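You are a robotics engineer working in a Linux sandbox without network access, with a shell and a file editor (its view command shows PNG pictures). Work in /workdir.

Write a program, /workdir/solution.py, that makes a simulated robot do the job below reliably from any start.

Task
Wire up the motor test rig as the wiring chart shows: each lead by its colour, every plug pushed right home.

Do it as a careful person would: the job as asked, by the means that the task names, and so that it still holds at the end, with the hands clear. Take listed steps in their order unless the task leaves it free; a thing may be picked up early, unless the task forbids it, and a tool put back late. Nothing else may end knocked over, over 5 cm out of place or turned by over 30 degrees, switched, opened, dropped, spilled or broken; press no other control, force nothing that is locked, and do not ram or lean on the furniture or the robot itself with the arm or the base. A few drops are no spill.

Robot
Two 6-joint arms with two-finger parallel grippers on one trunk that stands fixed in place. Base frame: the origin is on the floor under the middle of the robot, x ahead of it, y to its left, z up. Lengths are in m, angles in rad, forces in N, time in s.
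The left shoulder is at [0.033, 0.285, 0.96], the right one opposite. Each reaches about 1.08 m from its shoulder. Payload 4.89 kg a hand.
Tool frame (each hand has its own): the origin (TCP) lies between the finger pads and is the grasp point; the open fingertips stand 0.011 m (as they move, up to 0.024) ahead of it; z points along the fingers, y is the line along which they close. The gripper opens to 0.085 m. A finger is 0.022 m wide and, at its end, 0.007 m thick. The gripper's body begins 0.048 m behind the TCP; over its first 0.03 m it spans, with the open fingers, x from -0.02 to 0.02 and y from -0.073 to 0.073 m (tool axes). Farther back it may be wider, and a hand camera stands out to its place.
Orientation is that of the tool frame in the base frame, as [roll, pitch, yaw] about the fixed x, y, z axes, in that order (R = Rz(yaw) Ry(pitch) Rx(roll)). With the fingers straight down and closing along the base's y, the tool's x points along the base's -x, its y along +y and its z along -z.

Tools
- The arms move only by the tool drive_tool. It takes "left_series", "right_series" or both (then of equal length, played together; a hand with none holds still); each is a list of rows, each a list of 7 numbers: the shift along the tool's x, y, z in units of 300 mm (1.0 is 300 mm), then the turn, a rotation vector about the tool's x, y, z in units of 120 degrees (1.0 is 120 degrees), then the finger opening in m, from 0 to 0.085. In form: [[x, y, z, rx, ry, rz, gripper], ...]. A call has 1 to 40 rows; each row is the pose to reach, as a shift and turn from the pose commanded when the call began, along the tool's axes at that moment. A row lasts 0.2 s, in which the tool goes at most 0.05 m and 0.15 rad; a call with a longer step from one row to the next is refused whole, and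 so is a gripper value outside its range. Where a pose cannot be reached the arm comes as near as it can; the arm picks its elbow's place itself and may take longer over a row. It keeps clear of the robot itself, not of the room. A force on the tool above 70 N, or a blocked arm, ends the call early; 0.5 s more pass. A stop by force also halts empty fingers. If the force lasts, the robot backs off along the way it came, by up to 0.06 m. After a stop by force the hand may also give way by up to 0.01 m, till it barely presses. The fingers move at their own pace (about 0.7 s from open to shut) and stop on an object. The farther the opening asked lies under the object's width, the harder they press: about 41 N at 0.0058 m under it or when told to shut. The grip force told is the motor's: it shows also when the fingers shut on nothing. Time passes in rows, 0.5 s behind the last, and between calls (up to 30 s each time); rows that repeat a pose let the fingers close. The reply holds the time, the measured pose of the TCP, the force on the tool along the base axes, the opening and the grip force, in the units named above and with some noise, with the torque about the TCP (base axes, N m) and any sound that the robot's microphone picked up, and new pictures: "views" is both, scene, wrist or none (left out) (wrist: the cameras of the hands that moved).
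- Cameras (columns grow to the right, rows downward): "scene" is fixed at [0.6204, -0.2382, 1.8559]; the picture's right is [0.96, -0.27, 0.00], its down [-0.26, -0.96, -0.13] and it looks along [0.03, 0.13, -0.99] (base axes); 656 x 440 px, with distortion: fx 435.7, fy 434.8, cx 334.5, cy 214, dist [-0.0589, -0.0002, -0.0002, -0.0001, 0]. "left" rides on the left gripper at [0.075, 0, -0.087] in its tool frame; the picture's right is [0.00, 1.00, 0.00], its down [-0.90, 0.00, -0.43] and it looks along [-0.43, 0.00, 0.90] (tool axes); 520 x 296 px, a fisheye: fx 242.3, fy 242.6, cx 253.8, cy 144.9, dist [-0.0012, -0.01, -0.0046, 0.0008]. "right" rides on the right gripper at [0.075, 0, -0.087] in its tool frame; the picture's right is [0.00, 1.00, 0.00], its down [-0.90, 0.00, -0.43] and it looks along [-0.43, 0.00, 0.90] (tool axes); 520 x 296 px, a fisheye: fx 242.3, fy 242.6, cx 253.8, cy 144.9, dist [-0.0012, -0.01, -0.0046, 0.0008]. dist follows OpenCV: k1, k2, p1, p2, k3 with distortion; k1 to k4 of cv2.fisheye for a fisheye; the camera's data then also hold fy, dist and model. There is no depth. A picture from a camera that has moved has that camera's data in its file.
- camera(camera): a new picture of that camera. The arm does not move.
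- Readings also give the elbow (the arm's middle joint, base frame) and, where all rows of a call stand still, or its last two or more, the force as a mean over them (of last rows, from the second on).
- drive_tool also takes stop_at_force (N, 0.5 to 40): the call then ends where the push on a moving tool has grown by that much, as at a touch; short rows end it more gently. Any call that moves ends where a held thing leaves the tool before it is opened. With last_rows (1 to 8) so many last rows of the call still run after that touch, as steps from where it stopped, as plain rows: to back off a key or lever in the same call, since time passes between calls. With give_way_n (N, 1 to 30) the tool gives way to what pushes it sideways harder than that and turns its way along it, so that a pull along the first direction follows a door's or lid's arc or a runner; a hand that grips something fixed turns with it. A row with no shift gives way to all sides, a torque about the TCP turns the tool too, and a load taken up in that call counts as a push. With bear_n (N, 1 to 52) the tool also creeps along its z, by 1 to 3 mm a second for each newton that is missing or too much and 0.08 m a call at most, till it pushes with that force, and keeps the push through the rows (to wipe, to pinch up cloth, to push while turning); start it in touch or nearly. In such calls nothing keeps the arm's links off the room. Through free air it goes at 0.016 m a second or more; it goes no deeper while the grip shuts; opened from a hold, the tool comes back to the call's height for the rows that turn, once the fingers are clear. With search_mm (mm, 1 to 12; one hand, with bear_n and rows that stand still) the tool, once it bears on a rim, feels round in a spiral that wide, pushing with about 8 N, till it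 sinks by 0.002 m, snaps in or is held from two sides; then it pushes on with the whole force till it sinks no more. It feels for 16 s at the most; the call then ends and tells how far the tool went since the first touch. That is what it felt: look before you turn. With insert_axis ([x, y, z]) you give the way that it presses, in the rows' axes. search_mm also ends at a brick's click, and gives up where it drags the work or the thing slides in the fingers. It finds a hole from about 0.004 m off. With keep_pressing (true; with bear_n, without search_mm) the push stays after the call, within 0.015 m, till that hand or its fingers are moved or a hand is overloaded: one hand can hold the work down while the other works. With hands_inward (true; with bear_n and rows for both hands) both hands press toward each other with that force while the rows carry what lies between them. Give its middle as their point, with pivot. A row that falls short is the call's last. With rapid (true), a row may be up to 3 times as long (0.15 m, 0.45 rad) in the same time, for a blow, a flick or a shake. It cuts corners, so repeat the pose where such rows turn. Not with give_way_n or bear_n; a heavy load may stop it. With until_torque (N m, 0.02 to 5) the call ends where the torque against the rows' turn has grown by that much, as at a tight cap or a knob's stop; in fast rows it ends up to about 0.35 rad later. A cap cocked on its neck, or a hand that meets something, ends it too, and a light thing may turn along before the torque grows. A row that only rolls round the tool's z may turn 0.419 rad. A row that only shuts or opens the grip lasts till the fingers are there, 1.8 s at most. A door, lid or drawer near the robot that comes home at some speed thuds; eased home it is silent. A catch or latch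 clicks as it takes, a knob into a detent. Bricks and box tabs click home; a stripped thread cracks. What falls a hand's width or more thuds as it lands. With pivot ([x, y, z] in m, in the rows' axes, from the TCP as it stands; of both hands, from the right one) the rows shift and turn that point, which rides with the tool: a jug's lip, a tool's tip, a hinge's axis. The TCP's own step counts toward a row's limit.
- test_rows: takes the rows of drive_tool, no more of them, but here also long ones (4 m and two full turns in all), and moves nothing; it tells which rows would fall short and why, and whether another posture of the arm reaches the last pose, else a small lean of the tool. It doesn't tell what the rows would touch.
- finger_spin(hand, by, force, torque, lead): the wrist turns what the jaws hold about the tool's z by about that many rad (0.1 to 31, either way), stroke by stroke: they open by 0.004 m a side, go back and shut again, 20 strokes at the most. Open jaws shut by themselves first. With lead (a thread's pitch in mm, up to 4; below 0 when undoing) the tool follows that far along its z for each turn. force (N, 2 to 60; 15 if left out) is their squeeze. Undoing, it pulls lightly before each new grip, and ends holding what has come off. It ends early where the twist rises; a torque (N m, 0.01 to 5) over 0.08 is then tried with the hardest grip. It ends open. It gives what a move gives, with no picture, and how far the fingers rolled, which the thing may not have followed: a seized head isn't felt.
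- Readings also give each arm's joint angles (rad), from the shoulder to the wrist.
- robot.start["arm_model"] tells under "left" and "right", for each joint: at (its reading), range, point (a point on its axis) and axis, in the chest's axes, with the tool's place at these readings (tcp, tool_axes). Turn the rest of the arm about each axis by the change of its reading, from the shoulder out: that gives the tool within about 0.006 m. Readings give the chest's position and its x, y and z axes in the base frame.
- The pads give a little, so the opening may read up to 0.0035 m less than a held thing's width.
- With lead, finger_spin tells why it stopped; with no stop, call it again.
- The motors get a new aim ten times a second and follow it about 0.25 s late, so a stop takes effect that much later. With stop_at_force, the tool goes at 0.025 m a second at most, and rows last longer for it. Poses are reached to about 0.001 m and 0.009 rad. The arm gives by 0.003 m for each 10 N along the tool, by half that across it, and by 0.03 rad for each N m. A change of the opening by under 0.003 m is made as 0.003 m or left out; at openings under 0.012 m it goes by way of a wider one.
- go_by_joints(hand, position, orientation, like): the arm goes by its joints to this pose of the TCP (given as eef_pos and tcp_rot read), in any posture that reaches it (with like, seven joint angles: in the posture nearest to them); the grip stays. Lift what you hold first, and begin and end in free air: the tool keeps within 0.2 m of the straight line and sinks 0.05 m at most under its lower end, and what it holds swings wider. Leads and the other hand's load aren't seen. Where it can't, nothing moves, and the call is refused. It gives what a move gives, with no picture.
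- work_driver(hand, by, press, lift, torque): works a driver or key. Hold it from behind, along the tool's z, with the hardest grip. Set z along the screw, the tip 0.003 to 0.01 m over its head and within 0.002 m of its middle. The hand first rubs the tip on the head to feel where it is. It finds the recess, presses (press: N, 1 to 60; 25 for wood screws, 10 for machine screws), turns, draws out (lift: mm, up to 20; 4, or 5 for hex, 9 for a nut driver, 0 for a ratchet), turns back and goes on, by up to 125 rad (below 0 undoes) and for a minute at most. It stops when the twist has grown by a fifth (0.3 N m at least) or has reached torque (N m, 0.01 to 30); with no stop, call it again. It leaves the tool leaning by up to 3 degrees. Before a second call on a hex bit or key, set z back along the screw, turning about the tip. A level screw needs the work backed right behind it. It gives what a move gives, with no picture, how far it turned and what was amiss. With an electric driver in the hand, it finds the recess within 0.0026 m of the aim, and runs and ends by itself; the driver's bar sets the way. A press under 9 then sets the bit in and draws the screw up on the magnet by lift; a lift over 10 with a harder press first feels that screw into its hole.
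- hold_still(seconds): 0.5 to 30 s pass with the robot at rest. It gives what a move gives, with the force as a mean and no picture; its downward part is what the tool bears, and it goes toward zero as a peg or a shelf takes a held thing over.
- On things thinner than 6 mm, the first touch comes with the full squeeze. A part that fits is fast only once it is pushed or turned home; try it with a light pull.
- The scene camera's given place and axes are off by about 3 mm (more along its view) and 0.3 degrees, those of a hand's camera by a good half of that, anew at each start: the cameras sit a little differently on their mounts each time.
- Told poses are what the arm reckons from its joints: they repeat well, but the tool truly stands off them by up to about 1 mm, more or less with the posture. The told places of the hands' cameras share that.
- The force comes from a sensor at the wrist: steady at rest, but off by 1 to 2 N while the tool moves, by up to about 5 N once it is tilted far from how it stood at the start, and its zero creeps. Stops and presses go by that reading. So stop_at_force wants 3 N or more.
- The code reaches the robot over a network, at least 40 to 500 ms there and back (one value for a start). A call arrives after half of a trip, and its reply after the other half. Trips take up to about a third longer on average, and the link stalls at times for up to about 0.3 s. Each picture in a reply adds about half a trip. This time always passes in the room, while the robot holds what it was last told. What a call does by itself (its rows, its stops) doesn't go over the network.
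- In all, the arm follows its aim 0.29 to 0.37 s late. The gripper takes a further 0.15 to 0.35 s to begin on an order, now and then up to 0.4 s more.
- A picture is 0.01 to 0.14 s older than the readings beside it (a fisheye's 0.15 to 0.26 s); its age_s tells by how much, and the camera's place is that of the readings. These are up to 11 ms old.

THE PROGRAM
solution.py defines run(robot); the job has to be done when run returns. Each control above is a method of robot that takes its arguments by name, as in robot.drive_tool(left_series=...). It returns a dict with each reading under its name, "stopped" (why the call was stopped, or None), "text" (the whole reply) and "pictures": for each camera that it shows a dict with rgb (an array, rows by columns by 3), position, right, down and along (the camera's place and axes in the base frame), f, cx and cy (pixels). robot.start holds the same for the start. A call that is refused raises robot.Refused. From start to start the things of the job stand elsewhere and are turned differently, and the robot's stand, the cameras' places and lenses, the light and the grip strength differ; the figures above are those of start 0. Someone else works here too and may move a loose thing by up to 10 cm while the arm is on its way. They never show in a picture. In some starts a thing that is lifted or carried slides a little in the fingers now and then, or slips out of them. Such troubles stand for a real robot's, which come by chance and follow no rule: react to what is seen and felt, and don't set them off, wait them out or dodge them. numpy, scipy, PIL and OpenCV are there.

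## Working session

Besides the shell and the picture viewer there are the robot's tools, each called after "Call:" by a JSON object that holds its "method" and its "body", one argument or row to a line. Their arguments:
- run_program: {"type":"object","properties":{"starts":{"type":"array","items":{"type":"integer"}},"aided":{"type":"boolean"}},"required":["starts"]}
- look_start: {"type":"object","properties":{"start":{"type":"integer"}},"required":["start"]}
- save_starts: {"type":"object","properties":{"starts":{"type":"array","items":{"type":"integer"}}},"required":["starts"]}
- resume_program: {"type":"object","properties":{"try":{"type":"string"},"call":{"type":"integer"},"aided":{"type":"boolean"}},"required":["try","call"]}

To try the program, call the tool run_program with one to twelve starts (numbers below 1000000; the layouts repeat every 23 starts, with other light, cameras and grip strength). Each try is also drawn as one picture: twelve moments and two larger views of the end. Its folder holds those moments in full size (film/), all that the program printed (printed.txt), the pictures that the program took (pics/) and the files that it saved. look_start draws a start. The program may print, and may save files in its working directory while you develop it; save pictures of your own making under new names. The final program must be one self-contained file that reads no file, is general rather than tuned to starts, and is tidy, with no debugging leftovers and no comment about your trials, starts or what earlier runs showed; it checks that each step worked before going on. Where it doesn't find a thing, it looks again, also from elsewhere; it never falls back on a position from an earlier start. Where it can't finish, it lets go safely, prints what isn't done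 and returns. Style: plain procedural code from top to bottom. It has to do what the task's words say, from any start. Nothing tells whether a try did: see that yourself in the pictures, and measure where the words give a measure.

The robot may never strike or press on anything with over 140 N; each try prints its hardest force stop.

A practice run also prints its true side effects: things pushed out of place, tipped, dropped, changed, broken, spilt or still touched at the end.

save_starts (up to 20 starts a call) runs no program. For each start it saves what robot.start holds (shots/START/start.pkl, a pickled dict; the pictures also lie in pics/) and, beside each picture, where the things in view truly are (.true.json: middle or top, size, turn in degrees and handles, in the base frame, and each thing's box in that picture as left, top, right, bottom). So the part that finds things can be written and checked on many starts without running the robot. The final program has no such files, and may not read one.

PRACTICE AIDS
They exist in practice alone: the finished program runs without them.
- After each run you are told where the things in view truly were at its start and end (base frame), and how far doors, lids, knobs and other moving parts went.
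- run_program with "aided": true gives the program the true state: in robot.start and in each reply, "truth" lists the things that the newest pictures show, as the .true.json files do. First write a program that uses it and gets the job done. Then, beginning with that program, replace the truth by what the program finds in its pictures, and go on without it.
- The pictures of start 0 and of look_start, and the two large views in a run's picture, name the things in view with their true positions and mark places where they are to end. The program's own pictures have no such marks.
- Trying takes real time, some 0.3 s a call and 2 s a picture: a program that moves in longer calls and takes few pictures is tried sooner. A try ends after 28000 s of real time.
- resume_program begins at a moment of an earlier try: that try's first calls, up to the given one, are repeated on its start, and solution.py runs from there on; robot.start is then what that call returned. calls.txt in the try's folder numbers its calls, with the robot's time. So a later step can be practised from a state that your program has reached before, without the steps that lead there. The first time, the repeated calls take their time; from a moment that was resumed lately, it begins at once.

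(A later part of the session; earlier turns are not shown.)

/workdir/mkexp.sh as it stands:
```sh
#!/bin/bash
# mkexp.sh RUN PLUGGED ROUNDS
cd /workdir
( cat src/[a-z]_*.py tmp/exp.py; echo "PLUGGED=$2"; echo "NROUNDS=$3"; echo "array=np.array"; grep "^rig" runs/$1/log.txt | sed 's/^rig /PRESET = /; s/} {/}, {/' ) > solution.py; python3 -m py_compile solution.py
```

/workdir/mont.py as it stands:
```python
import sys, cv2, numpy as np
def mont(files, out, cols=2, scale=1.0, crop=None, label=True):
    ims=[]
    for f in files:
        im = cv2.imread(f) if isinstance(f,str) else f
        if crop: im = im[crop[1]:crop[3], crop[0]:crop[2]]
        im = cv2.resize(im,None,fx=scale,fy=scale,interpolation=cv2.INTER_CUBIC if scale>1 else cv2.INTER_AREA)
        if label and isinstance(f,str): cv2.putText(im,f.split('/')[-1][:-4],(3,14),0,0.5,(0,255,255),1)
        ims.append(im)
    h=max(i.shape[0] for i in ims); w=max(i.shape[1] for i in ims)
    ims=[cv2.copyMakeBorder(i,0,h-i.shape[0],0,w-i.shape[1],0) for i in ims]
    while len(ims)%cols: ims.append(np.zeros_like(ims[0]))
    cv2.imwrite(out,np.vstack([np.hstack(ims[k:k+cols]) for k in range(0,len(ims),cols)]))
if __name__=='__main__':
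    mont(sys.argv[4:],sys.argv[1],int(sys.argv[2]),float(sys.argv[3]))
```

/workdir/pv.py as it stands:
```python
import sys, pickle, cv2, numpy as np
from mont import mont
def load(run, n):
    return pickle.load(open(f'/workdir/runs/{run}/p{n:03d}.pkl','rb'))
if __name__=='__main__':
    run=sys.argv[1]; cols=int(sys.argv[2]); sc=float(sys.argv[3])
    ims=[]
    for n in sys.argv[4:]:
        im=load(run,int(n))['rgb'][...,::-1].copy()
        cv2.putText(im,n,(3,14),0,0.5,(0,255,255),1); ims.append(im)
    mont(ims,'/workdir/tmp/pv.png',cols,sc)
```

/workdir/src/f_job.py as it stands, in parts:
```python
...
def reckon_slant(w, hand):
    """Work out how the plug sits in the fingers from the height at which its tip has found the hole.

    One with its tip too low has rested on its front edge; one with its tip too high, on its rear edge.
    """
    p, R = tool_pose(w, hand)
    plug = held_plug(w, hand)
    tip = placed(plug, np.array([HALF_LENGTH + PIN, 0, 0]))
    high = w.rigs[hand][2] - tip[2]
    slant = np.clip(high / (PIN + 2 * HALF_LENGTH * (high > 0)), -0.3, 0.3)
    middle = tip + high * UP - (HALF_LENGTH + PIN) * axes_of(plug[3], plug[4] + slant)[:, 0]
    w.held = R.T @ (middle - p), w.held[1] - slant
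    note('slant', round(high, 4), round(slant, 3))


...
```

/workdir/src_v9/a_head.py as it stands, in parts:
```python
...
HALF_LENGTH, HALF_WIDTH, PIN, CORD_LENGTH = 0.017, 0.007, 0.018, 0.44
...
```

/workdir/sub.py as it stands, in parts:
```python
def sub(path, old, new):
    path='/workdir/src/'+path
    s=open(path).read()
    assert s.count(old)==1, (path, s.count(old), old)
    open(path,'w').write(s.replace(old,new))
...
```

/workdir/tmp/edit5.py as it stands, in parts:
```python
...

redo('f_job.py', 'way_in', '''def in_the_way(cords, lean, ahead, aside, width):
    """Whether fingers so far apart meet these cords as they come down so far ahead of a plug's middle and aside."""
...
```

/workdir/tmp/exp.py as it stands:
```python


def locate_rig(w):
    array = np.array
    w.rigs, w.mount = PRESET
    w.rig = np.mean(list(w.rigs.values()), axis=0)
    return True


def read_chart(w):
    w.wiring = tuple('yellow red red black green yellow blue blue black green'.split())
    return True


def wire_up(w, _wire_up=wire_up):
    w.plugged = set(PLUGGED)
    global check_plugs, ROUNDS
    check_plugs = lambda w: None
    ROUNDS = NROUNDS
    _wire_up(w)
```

```bash
cd /workdir && sed -n '/take held/,$p' runs/031_start3010/log.txt | cut -c1-200 | head -50; grep ' down \| high ' runs/031_start3010/log.txt
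```

```text
take held [0.25, 0.45, 0.1, 0.6]
      c12 t789.6 l [0.807 0.045 0.812] e[0.5 0.  0.6] r[2. 3. 3.] F[-0.  0. -0.] w0.0140 
  p005 front l black [0.824 0.047 0.792 0.103 0.003] ov 0.63 err [  8.7   1.9   0.8   5.9 -16.8] held-err [ -1.2   0.2   0.8  -0.  -17.2]
      c14 t793.2 l [0.82  0.045 0.812] e[-8.7  0.1 -0.3] r[3. 7. 5.] F[-1.  0. -0.] w0.0140 stopped in row 14 (left hand): the force on the tool changed by as much as was asked; the 
push 0.011 10 False depth 1.7 [-1.1  0.2 -0.4] set()
      c15 t807.1 l [0.824 0.044 0.817] e[ 4.3 -0.7  5.9] r[-27.   8.  17.] F[-1.  1. -0.] w0.0140 stopped in row 3 (left hand): it sank and bears again, or is held from two sides; the comm
searched 5.8 [-1.   1.1 -0.2]
slant -0.005 -0.276
      c16 t810.9 l [0.805 0.046 0.804] e[-0.2  0.2  0.1] r[ 4.  4. -5.] F[-0.  1.  0.] w0.0140 
      c17 t814.6 l [0.824 0.046 0.805] e[-0.1  0.3  1. ] r[ 5.  2. -5.] F[-3.  1.  1.] w0.0140 
push 0.011 10 True depth 11.2 [-3.4  0.8  0.7] set()
      TEXT ['heard: snap'] 'snap'
      c18 t818.4 l [0.834 0.045 0.804] e[-9.3 -0.1  0.1] r[ 0. 19. -2.] F[-29.   5.   5.] w0.0140 
push 0.0306 34 True depth 21.1 [-29.2   4.6   4.6] {'snap'}
      c19 t819.8 l [0.834 0.045 0.804] e[0.  0.1 0. ] r[0. 2. 2.] F[-2.  0.  1.] w0.0140 
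      c20 t821.5 l [0.834 0.045 0.804] e[ 0.   0.1 -0.1] r[0. 2. 2.] F[-0.  1. -0.] w0.0260 
      c21 t823.5 l [0.835 0.045 0.864] e[ 0.2  0.  -0.3] r[0. 2. 2.] F[-0.  1. -1.] w0.0260 
  p006 gap -0.0016247684395962955 l black [ 0.844  0.045  0.792 -0.003  0.   ] ov 0.00 err [-1.2  0.1 -0.4 -0.2  0. ]
      c23 t825.6 l [0.834 0.045 1.02 ] e[-0.1 -0.4  0.1] r[-5.  3.  1.] F[-0.  0. -1.] w0.0853 r [ 0.53 -0.35  1.07] e[-0.6  1.5  0.1] r[-2.  0. -2.] F[-0. -0. -1.] w0.0853 
real time 1590
  p003 high l black [ 0.699 -0.072  0.746  0.307  0.   ] ov 0.87 err [ -0.6  -1.   -0.6   1.6 -14. ]
  p004 down l black [ 0.701 -0.07   0.747  0.246 -0.003] ov 0.63 err [  1.2  -0.3  -0.2  -1.9 -14.2]
```

```bash
cd /workdir; grep -v '^      c' runs/030_start3004/log.txt | grep -B12 -A3 'searched 6.0' | cut -c1-150; python3 - <<'EOF'
import re
for run,key in (('030_start3004','searched 6.0'),('025_start2005','True depth 21.4 [-29')):
    L=open(f'/workdir/runs/{run}/log.txt').read().split('\n')
    i=next(i for i,l in enumerate(L) if key in l)
    j=next(k for k in range(i,0,-1) if L[k].startswith('ROUND'))
    print(run,L[j-1][:20],L[j],L[j+1])
EOF
```

```text
ROUND 9 missing set() tries {9: 1, 8: 1, 4: 1, 3: 1, 0: 1, 5: 1, 2: 1, 1: 2}
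socket 6 blue [ 0.757 -0.46   0.747  0.664  0.   ]
  p068 high r blue [ 0.759 -0.46   0.747  0.673 -0.   ] ov 0.95
way [0.1, 0.0, 0.0, 0.0] 0
short 0.0
  p069 down r blue [ 0.76  -0.46   0.747  0.671 -0.001] ov 0.94
off [ 0.0005 -0.0002 -0.    ] False
touch 0.0151
free 0 0.075
take held [0.1]
  p070 front r blue [ 0.812 -0.208  0.792 -0.003  0.003] ov 0.97
push 0.007 10 False depth 1.2 [-1.5 -0.4  0.4] {'snap'}
searched 6.0 [-0.8 -0.4  0. ]
push 0.0306 34 False depth 8.3 [-0.1 -1.1 -0.9] set()
ROUND 10 missing set() tries {9: 1, 8: 1, 4: 1, 3: 1, 0: 1, 5: 1, 2: 1, 1: 2, 6: 1}
socket 6 blue [ 0.691 -0.125  0.747  0.563  0.   ]
030_start3004       c189 t366.4 l  ROUND 9 missing set() tries {9: 1, 8: 1, 4: 1, 3: 1, 0: 1, 5: 1, 2: 1, 1: 2} socket 6 blue [ 0.757 -0.46   0.747  0.664  0.   ]
025_start2005       c203 t461.1 l  ROUND 10 missing {0} tries {7: 1, 5: 1, 8: 1, 3: 1, 2: 1, 1: 1, 6: 2, 9: 1, 4: 1} socket 4 green [ 0.728 -0.208  0.747 -1.888  0.   ]
```

```bash
cd /workdir && grep -B12 -A8 'searched 6.0' runs/030_start3004/log.txt | cut -c1-170; grep -B12 -A3 'searched 6.0' runs/025_start2023/log.txt | cut -c1-170;  python3 pv.py 030_start3004 3 1.2 68 69 70; ./mkexp.sh 030_start3004 "[0,1,2,3,4,5,8,9]" 1
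```

```text
off [ 0.0005 -0.0002 -0.    ] False
      c197 t376.3 r [ 0.756 -0.464  0.766] e[ 0.8 -1.6  0.4] r[-2.  1. -4.] F[ 0. -0.  0.] w0.0151 
touch 0.0151
      c198 t378.0 r [ 0.756 -0.464  0.766] e[ 0.8 -1.6  0.4] r[-2.  1. -4.] F[ 0. -0.  0.] w0.0139 
free 0 0.075
take held [0.1]
      c199 t383.3 r [ 0.808 -0.209  0.81 ] e[ 0.8 -1.3 -1.2] r[-5. -0.  6.] F[ 0. -0.  0.] w0.0139 
      c200 t384.6 r [ 0.807 -0.208  0.811] e[-0.4  0.   0.2] r[-6.  0. -3.] F[-0. -0. -0.] w0.0139 
  p070 front r blue [ 0.812 -0.208  0.792 -0.003  0.003] ov 0.97
      c202 t388.0 r [ 0.821 -0.208  0.811] e[-6.2  0.2  0.2] r[-1.  0. -5.] F[-2. -0.  0.] w0.0139 stopped in row 13 (right hand): the force on the tool changed by as muc
push 0.007 10 False depth 1.2 [-1.5 -0.4  0.4] {'snap'}
      c203 t394.7 r [ 0.826 -0.208  0.806] e[ 5.1  0.1 -4.6] r[ 0. 19. -3.] F[-1. -0.  0.] w0.0139 stopped in row 3 (right hand): it sank and bears again, or is held from
searched 6.0 [-0.8 -0.4  0. ]
      c204 t397.4 r [ 0.828 -0.208  0.805] e[-21.9   0.1  -1.2] r[ 2. 18. -2.] F[-0. -1. -1.] w0.0139 stopped in row 11 (right hand): the force on the tool changed by as 
push 0.0306 34 False depth 8.3 [-0.1 -1.1 -0.9] set()
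      c205 t398.9 r [ 0.828 -0.208  0.805] e[-3.2  0.  -0.2] r[-1. -9. -0.] F[-9. -0. -3.] w0.0139 
      c206 t402.8 r [ 0.797 -0.208  0.837] e[ 0.3 -0.1  1.3] r[ -0. -16.  -0.] F[ 0. -1. -1.] w0.0139 
      c207 t409.4 r [ 0.685 -0.128  0.834] e[-0.3  0.2 -1.1] r[ -1. -19.  -1.] F[ 1. -1. -0.] w0.0139 
      c208 t410.9 r [ 0.686 -0.128  0.786] e[ 0.4 -0.2 -1.2] r[ -1. -19.  -1.] F[ 0. -1.  0.] w0.0139 
      c209 t413.3 r [ 0.686 -0.128  0.77 ] e[0.7 0.  2.1] r[ -1. -19.  -1.] F[ 1. -0.  1.] w0.0139 stopped in row 9 (right hand): the force on the tool changed by as much
      c210 t415.0 r [ 0.686 -0.128  0.77 ] e[-0.1  0.   0. ] r[0. 0. 0.] F[ 1. -1.  0.] w0.0259 
      c367 t745.0 r [ 0.751 -0.296  0.768] e[0.5 0.6 0.3] r[ 3.  0. -4.] F[0. 1. 1.] w0.0261 
short 0.0
  p104 down r blue [ 0.761 -0.299  0.748 -0.09   0.003] ov 0.87 err [-1.6 -0.3 -0.7  0.8  3.2]
off [ 0.0028 -0.0028  0.    ] 0
      c369 t747.1 r [ 0.752 -0.297  0.769] e[0.9 0.3 1.5] r[ 4. -1. -4.] F[0. 1. 2.] w0.0139 
free 0 0.067
take held [0.25, 0.45, 0.1, 0.6]
      c370 t755.6 r [ 0.804 -0.293  0.814] e[ 0.4 -0.2  0.2] r[ 6. -0. -2.] F[-1.  1. -0.] w0.0139 
  p105 front r blue [ 0.815 -0.293  0.793  0.     0.009] ov 0.96 err [-0.  -0.1 -2.2  0.   8.5] held-err [-1.2 -0.1 -2.5 -0.1  8. ]
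      c372 t758.8 r [ 0.816 -0.294  0.814] e[-5.2 -0.5 -0.1] r[ 6.  2. -2.] F[-2.  0. -0.] w0.0139 stopped in row 12 (right hand): the force on the tool changed by as muc
push 0.007 10 False depth 1.3 [-2.2  0.4 -0.5] set()
      c373 t766.1 r [ 0.821 -0.293  0.809] e[ 5.1  0.2 -4.6] r[-0. 19.  9.] F[-2.  1. -0.] w0.0139 stopped in row 3 (right hand): it sank and bears again, or is held from
searched 6.0 [-2.3  1.  -0.1]
      c374 t769.0 r [ 0.825 -0.293  0.811] e[-20.8   0.2   1.3] r[-5. 16. -3.] F[-4. -1.  2.] w0.0139 stopped in row 12 (right hand): the force on the tool changed by as 
push 0.0306 34 False depth 9.5 [-3.8 -1.3  1.6] set()
      c375 t770.7 r [ 0.825 -0.293  0.81 ] e[-3.1  0.  -0.3] r[-2. -8. -0.] F[-12.   1.   3.] w0.0139 
```

View /workdir/tmp/pv.png

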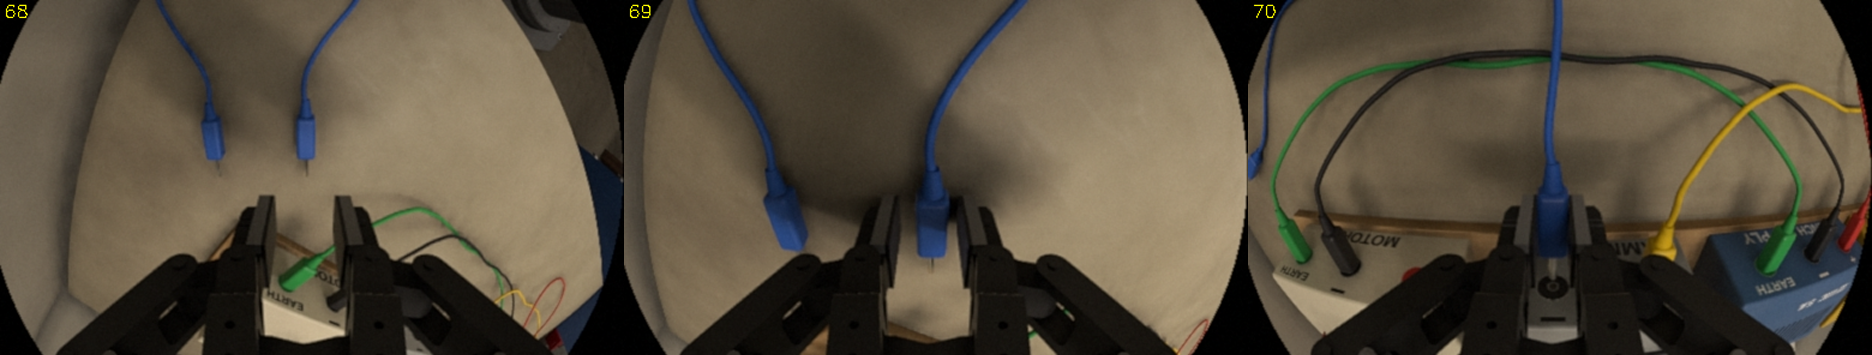

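Call:
{"method": "resume_program", "body": {
  "try": "030_start3004",
  "call": 188,
  "aided": true
}}

```text
start 3004: the program ran to its end; ended at 431 s after 27 calls; force stops 0; side effects: none; picture: runs/032_start3004/film.png
truly, at the start (base frame, m): red lead middle [0.68, 0.301, 0.743]; red plug middle [0.811, 0.284, 0.747], turned -114.0 degrees; red plug middle [0.782, 0.217, 0.747], turned -114.0 degrees; yellow lead middle [0.659, 0.112, 0.743]; yellow plug middle [0.775, 0.171, 0.747], turned -78.0 degrees; yellow plug middle [0.791, 0.101, 0.747], turned -84.0 degrees; black lead middle [0.634, -0.02, 0.745]; black plug middle [0.761, 0.016, 0.747], turned -88.0 degrees; black plug middle [0.761, -0.059, 0.747], turned -91.0 degrees; green lead middle [0.612, -0.167, 0.742]; green plug middle [0.74, -0.198, 0.747], turned -116.0 degrees; green plug middle [0.704, -0.26, 0.747], turned -121.0 degrees; blue lead middle [0.691, -0.561, 0.743]; blue plug middle [0.768, -0.454, 0.747], turned -52.0 degrees; blue plug middle [0.813, -0.511, 0.747], turned -52.0 degrees
truly, at the end (base frame, m): red lead middle [0.731, 0.093, 0.763]; red plug middle [0.854, 0.142, 0.792], turned -90.0 degrees; red plug middle [0.854, 0.051, 0.792], turned -90.0 degrees; yellow lead middle [0.766, 0.023, 0.764]; yellow plug middle [0.854, 0.198, 0.792], turned -90.0 degrees; yellow plug middle [0.854, -0.152, 0.792], turned -90.0 degrees; black lead middle [0.763, -0.176, 0.761]; black plug middle [0.854, -0.005, 0.792], turned -90.0 degrees; black plug middle [0.854, -0.347, 0.792], turned -90.0 degrees; green lead middle [0.764, -0.231, 0.759]; green plug middle [0.854, -0.061, 0.792], turned -90.0 degrees; green plug middle [0.854, -0.401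, 0.792], turned -90.0 degrees; blue lead middle [0.728, -0.319, 0.752]; blue plug middle [0.854, -0.208, 0.792], turned -90.0 degrees; blue plug middle [0.809, -0.507, 0.747], turned -150.0 degrees; wiring chart middle [1.145, -0.07, 0.873], turned -85.0 degrees
truly, parts that move: radio tuning knob turns from 0 (shut) to 270 (open) degrees: 0 at the start, 0 to 0 on the way, 0 at the end
Not done: socket 8 from the left lacks its blue plug.
```

```bash
cd /workdir && sed -n '/ high /,$p' runs/032_start3004/log.txt | cut -c1-200 | head -50
```

```text
  p003 high r blue [ 0.759 -0.46   0.746  0.672 -0.   ] ov 0.95 err [-1.6  0.8 -0.6  0.5 -0. ]
way [0.1, 0.0, 0.0, 0.0] 0
      c8 t374.4 r [ 0.756 -0.463  0.786] e[-0.3 -0.4  0.3] r[-6. -2. -3.] F[ 0. -0.  1.] w0.0264 
      c9 t376.8 r [ 0.756 -0.463  0.766] e[-0.1 -0.4  0.1] r[-6. -2. -3.] F[ 0. -0.  0.] w0.0264 
short 0.0
  p004 down r blue [ 0.76  -0.46   0.747  0.671 -0.001] ov 0.95 err [-1.3  0.3 -0.5  0.4 -0. ]
off [ 0.0003 -0.0004 -0.    ] False
      c11 t378.7 r [ 0.756 -0.463  0.766] e[-0.1 -0.4  0.1] r[-6. -2. -3.] F[ 0. -0.  0.] w0.0151 
touch 0.0151
      c12 t380.4 r [ 0.756 -0.463  0.766] e[-0.1 -0.4  0.1] r[-6. -2. -3.] F[ 0. -0.  0.] w0.0139 
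free 0 0.074
take held [0.1]
      c13 t385.7 r [ 0.808 -0.208  0.809] e[ 0.3 -0.4 -1.4] r[-4. -2.  3.] F[ 0. -0. -0.] w0.0139 
      c14 t387.0 r [ 0.808 -0.208  0.811] e[ 0.2 -0.4  0.3] r[ 4.  4. -6.] F[ 0. -0. -0.] w0.0139 
  p005 front r blue [ 0.812 -0.209  0.792 -0.005 -0.002] ov 0.97 err [-1.7 -0.7 -1.8 -0.3  9.9] held-err [-1.3 -0.5 -1.9 -0.5  9.8]
      c16 t390.4 r [ 0.821 -0.208  0.81 ] e[-9.6 -0.3 -0.1] r[ 4.  4. -6.] F[-1. -0.  0.] w0.0139 stopped in row 13 (right hand): the force on the tool changed by as much as was asked; the
push 0.011 10 False depth 1.3 [-1.2 -0.2  0.1] set()
      c17 t404.4 r [ 0.826 -0.209  0.808] e[ 4.7 -0.8 -2.9] r[-25.  29.  29.] F[-2.  0. -0.] w0.0139 stopped in row 3 (right hand): it sank and bears again, or is held from two sides; the com
searched 5.4 [-1.7  0.1 -0.4]
slant 0.0043 0.082
      c18 t406.6 r [ 0.814 -0.208  0.81 ] e[ 0.4  0.1 -0. ] r[ 4. -0. -4.] F[-0. -0. -1.] w0.0139 
      c19 t410.0 r [ 0.828 -0.208  0.81 ] e[-3.8 -0.1  0.1] r[ 4.  6. -4.] F[ 1.  0. -1.] w0.0139 stopped in row 14 (right hand): the force on the tool changed by as much as was asked; the
push 0.011 10 False depth 6.6 [ 1.1  0.1 -1. ] set()
      c20 t419.0 r [ 0.837 -0.209  0.813] e[ 8.7 -0.6  3.2] r[-20.  73.  28.] F[-1. -0.  0.] w0.0139 stopped in row 3 (right hand): it sank and bears again, or is held from two sides; the com
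searched 14.0 [-1.3 -0.3  0.1]
      c21 t420.3 r [ 0.835 -0.209  0.811] e[-0.3 -0.5  1.5] r[-2. 13.  7.] F[ 1. -1.  3.] w0.0139 
      TEXT ['heard: snap'] 'snap'
      c22 t423.4 r [ 0.842 -0.208  0.812] e[-10.7  -0.1   2.2] r[-4. 34.  1.] F[-3. -1.  3.] w0.0139 stopped in row 13 (right hand): the force on the tool changed by as much as was asked; the
push 0.0306 34 False depth 19.8 [-2.6 -1.   3.2] {'snap'}
      c23 t424.9 r [ 0.842 -0.208  0.812] e[-2.9  0.   0.2] r[ 0.  3. -0.] F[-10.  -1.   5.] w0.0139 
      c24 t427.1 r [ 0.842 -0.208  0.812] e[-2.9  0.   0.2] r[ 0.  5. -0.] F[-0. -0.  0.] w0.0259 
      c25 t428.7 r [ 0.846 -0.208  0.871] e[ 0.6  0.5 -0.4] r[ 2. -1. -0.] F[-0. -0. -0.] w0.0259 
  p006 gap -0.0007115310906629438 r blue [ 0.843 -0.208  0.791 -0.003  0.   ] ov 0.00 err [-2.3 -0.2 -0.8 -0.1  1. ]
      c27 t430.8 l [0.53  0.317 1.069] e[-0.8 -0.3 -0.6] r[-2. -4.  5.] F[ 0. -0.  0.] w0.0852 r [ 0.844 -0.208  1.019] e[-0.6 -0.2 -0.9] r[-0. -2. -0.] F[-0. -0.  0.] w0.0847 
real time 688
```

```bash
cd /workdir && python3 - <<'EOF'
from sub import sub, redo
sub('f_job.py','''has rested on its front edge; one with its tip too high, on its rear edge.''','''has rested on its front edge; one with its tip too high has turned about its middle.''')
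sub('f_job.py','''(PIN + 2 * HALF_LENGTH * (high > 0))''','''(PIN + HALF_LENGTH * (high > 0))''')
EOF
./mkexp.sh 025_start2005 "[1,2,3,5,6,7,8,9]" 3
```

```text
(no output)
```

Call:
{"method": "resume_program", "body": {
  "try": "025_start2005",
  "call": 202,
  "aided": true
}}

```text
start 2005: the program ran to its end; ended at 615 s after 55 calls; force stops 0; side effects: none; picture: runs/033_start2005/film.png
truly, at the start (base frame, m): red lead middle [0.606, 0.386, 0.742]; red plug middle [0.732, 0.346, 0.747], turned -123.0 degrees; red plug middle [0.692, 0.286, 0.747], turned -123.0 degrees; yellow lead middle [0.679, 0.154, 0.743]; yellow plug middle [0.811, 0.159, 0.747], turned -104.0 degrees; yellow plug middle [0.794, 0.089, 0.747], turned -104.0 degrees; black lead middle [0.663, -0.074, 0.743]; black plug middle [0.764, 0.004, 0.747], turned -71.0 degrees; black plug middle [0.8, -0.064, 0.747], turned -70.0 degrees; green lead middle [0.633, -0.09, 0.743]; green plug middle [0.754, -0.143, 0.747], turned -125.0 degrees; green plug middle [0.711, -0.199, 0.747], turned -127.0 degrees; blue lead middle [0.643, -0.31, 0.743]; blue plug middle [0.774, -0.293, 0.747], turned -99.0 degrees; blue plug middle [0.763, -0.364, 0.747], turned -99.0 degrees
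truly, at the end (base frame, m): red lead middle [0.732, 0.144, 0.759]; red plug middle [0.854, 0.192, 0.792], turned -90.0 degrees; red plug middle [0.854, 0.101, 0.792], turned -90.0 degrees; yellow lead middle [0.774, 0.054, 0.776]; yellow plug middle [0.854, 0.248, 0.792], turned -89.0 degrees; yellow plug middle [0.854, -0.102, 0.792], turned -90.0 degrees; black lead middle [0.77, -0.113, 0.77]; black plug middle [0.854, 0.045, 0.792], turned -90.0 degrees; black plug middle [0.854, -0.297, 0.792], turned -91.0 degrees; green lead middle [0.787, -0.168, 0.769]; green plug middle [0.767, -0.049, 0.748], turned -13.0 degrees; green plug middle [0.854, -0.351, 0.792], turned -91.0 degrees; blue lead middle [0.748, -0.156, 0.764]; blue plug middle [0.854, -0.243, 0.792], turned -90.0 degrees; wiring chart middle [1.137, 0.004, 0.873], turned -92.0 degrees
truly, parts that move: radio tuning knob turns from 0 (shut) to 270 (open) degrees: 0 at the start, 0 to 0 on the way, 0 at the end
Not done: socket 5 from the left lacks its green plug.
```

```bash
cd /workdir && grep -v '^      c' runs/033_start2005/log.txt | cut -c1-170 | tail -n +2 | head -50
```

```text
ROUND 0 missing {0} tries {}
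socket 4 green [ 0.729 -0.216  0.747  1.191  0.   ]
  p003 high r green [ 0.728 -0.204  0.749  1.305  0.003] ov 0.78 err [ -5.7   2.4   1.2 176.8 -12.8]
take missed [0.25, 0.45, 0.1, 0.6]
ROUND 1 missing {0} tries {4: 1}
socket 4 green [ 0.727 -0.208  0.747 -1.889  0.   ]
  p006 high r green [ 0.725 -0.21   0.747 -1.804  0.   ] ov 0.90 err [  0.7   0.7  -1.2  -1.3 -13. ]
way [0.25, 0.0, 0.0, 1.0] 527
short 0.0
  p007 down r green [ 0.727 -0.211  0.747 -1.916 -0.002] ov 0.76 err [ 0.8  1.  -1.5 -1.8 -7.1]
off [-0.0001  0.0021 -0.0001] False
touch 0.0141
free 17 0.144
take held [0.25, 0.45, 0.1]
  p008 front r green [ 0.816 -0.011  0.792  0.014 -0.006] ov 0.88 err [  4.1   0.6   0.6   0.8 -13.3] held-err [  0.7   0.5   0.8  -0.  -13.3]
push 0.011 10 False depth 6.8 [-1.4  0.3 -0.3] set()
searched 11.8 [-1.7  0.4 -0.8]
push 0.0306 34 True depth 23.0 [-26.7  -1.6  -0.6] set()
ROUND 2 missing set() tries {4: 2}
socket 0 yellow [0.752 0.035 0.747 1.067 0.   ]
  p011 high l yellow [ 0.752  0.034  0.747  1.046 -0.001] ov 0.95 err [-1.7 -0.6 -0.1 -0.1 -0.1]
way [0.25, 0.0, 0.0, 0.0] 361
short 0.0
  p012 down l yellow [0.75  0.033 0.747 1.055 0.002] ov 0.88 err [-4.3 -0.   0.   0.4  0.1]
off [-0.0026  0.0006  0.    ] False
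touch 0.0152
free 10 0.091
take held [0.25, 0.45, 0.1, 0.6]
  p013 front l yellow [0.817 0.246 0.792 0.011 0.009] ov 0.92 err [ 0.2 -0.4  0.1  0.6  0.5] held-err [-4.1 -0.3 -0.2  0.1 -0.1]
push 0.011 10 True depth 8.8 [-5.8  2.8  2. ] set()
searched 15.6 [-0.4 -0.2 -0.4]
      TEXT ['heard: snap'] 'snap'
push 0.0306 34 True depth 21.9 [-28.5   4.7   5.9] {'snap'}
  p014 gap -0.0012609750674567217 l yellow [0.843 0.246 0.792 0.003 0.   ] ov 0.00 err [-2.  -1.7 -0.2 -0.8  0. ]
real time 1157
```

```bash
cd /workdir && grep -A16 'p008 front' runs/033_start2005/log.txt | cut -c1-150; grep -A10 'p013 front' runs/033_start2005/log.txt | cut -c1-150
```

```text
  p008 front r green [ 0.816 -0.011  0.792  0.014 -0.006] ov 0.88 err [  4.1   0.6   0.6   0.8 -13.3] held-err [  0.7   0.5   0.8  -0.  -13.3]
      c23 t515.5 r [ 0.821 -0.011  0.814] e[-4.3  0.3  0.3] r[-1. 14. -2.] F[-1.  0. -0.] w0.0141 stopped in row 15 (right hand): the force on the too
push 0.011 10 False depth 6.8 [-1.4  0.3 -0.3] set()
      c24 t529.4 r [ 0.828 -0.011  0.823] e[7.  0.8 9.1] r[15. 89. -8.] F[-2.  0. -1.] w0.0141 stopped in row 3 (right hand): it sank and bears again,
searched 11.8 [-1.7  0.4 -0.8]
      c25 t531.0 r [ 0.825 -0.011  0.818] e[-1.1  1.   4.2] r[  1. -12.   2.] F[-7.  0.  8.] w0.0141 
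      c26 t535.1 r [ 0.837 -0.011  0.811] e[-8.   1.  -2.6] r[-4. 16.  3.] F[-27.  -2.  -1.] w0.0141 
push 0.0306 34 True depth 23.0 [-26.7  -1.6  -0.6] set()
      c27 t536.7 r [ 0.837 -0.011  0.811] e[ 0.   0.  -0.1] r[-1. -4. -0.] F[-3. -0. -0.] w0.0141 
      c28 t541.1 r [ 0.802 -0.011  0.84 ] e[ 0.2  0.1 -0.6] r[-1. -0. -0.] F[-1. -0. -1.] w0.0141 
      c29 t547.9 r [ 0.683 -0.072  0.84 ] e[ 0.7 -0.  -0.6] r[-1. -3.  1.] F[-0.  0. -0.] w0.0141 
      c30 t549.7 r [ 0.683 -0.072  0.789] e[ 0.4 -0.  -0.2] r[-1. -3.  1.] F[-0.  0.  0.] w0.0141 
      c31 t552.5 r [ 0.683 -0.072  0.769] e[ 0.5  0.1 -0.2] r[-1. -3.  1.] F[-0.  0.  1.] w0.0141 
      c32 t554.5 r [ 0.683 -0.072  0.769] e[ 0.5  0.1 -0.2] r[-1. -3.  1.] F[-0. -0.  0.] w0.0258 
      c33 t556.5 r [ 0.682 -0.072  0.86 ] e[-0.2 -0.  -0.7] r[-1. -3.  1.] F[-1. -0. -0.] w0.0258 
      c34 t560.0 l [0.78  0.086 0.979] e[-0.7 -0.8 -1. ] r[4. 1. 2.] F[ 1. -1.  0.] w0.0847 r [ 0.78  -0.194  0.98 ] e[-0.7 -0.5 -0.2] r[-2. -2.  2.] 
ROUND 2 missing set() tries {4: 2}
  p013 front l yellow [0.817 0.246 0.792 0.011 0.009] ov 0.92 err [ 0.2 -0.4  0.1  0.6  0.5] held-err [-4.1 -0.3 -0.2  0.1 -0.1]
      c47 t598.9 l [0.824 0.247 0.812] e[-2.3  0.6  0.4] r[3. 3. 6.] F[-6.  3.  2.] w0.0141 
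push 0.011 10 True depth 8.8 [-5.8  2.8  2. ] set()
      c48 t601.8 l [0.831 0.247 0.813] e[4.8 1.3 1.1] r[-3. 17. -5.] F[-0. -0. -0.] w0.0141 stopped in row 3 (left hand): it sank and bears again, or 
searched 15.6 [-0.4 -0.2 -0.4]
      c49 t603.4 l [0.83  0.247 0.812] e[-0.3  1.1  0.1] r[ 2. -1. -1.] F[-1.  2.  1.] w0.0141 
      TEXT ['heard: snap'] 'snap'
      c50 t607.0 l [0.837 0.247 0.811] e[-8.5  0.8 -0.1] r[ 3. 24. -0.] F[-28.   5.   6.] w0.0141 
push 0.0306 34 True depth 21.9 [-28.5   4.7   5.9] {'snap'}
      c51 t608.6 l [0.837 0.247 0.811] e[0. 0. 0.] r[-0.  2. -0.] F[-2.  1.  0.] w0.0141 
      c52 t610.5 l [0.837 0.247 0.811] e[0. 0. 0.] r[-0.  2. -0.] F[ 0.  0. -0.] w0.0258 
```

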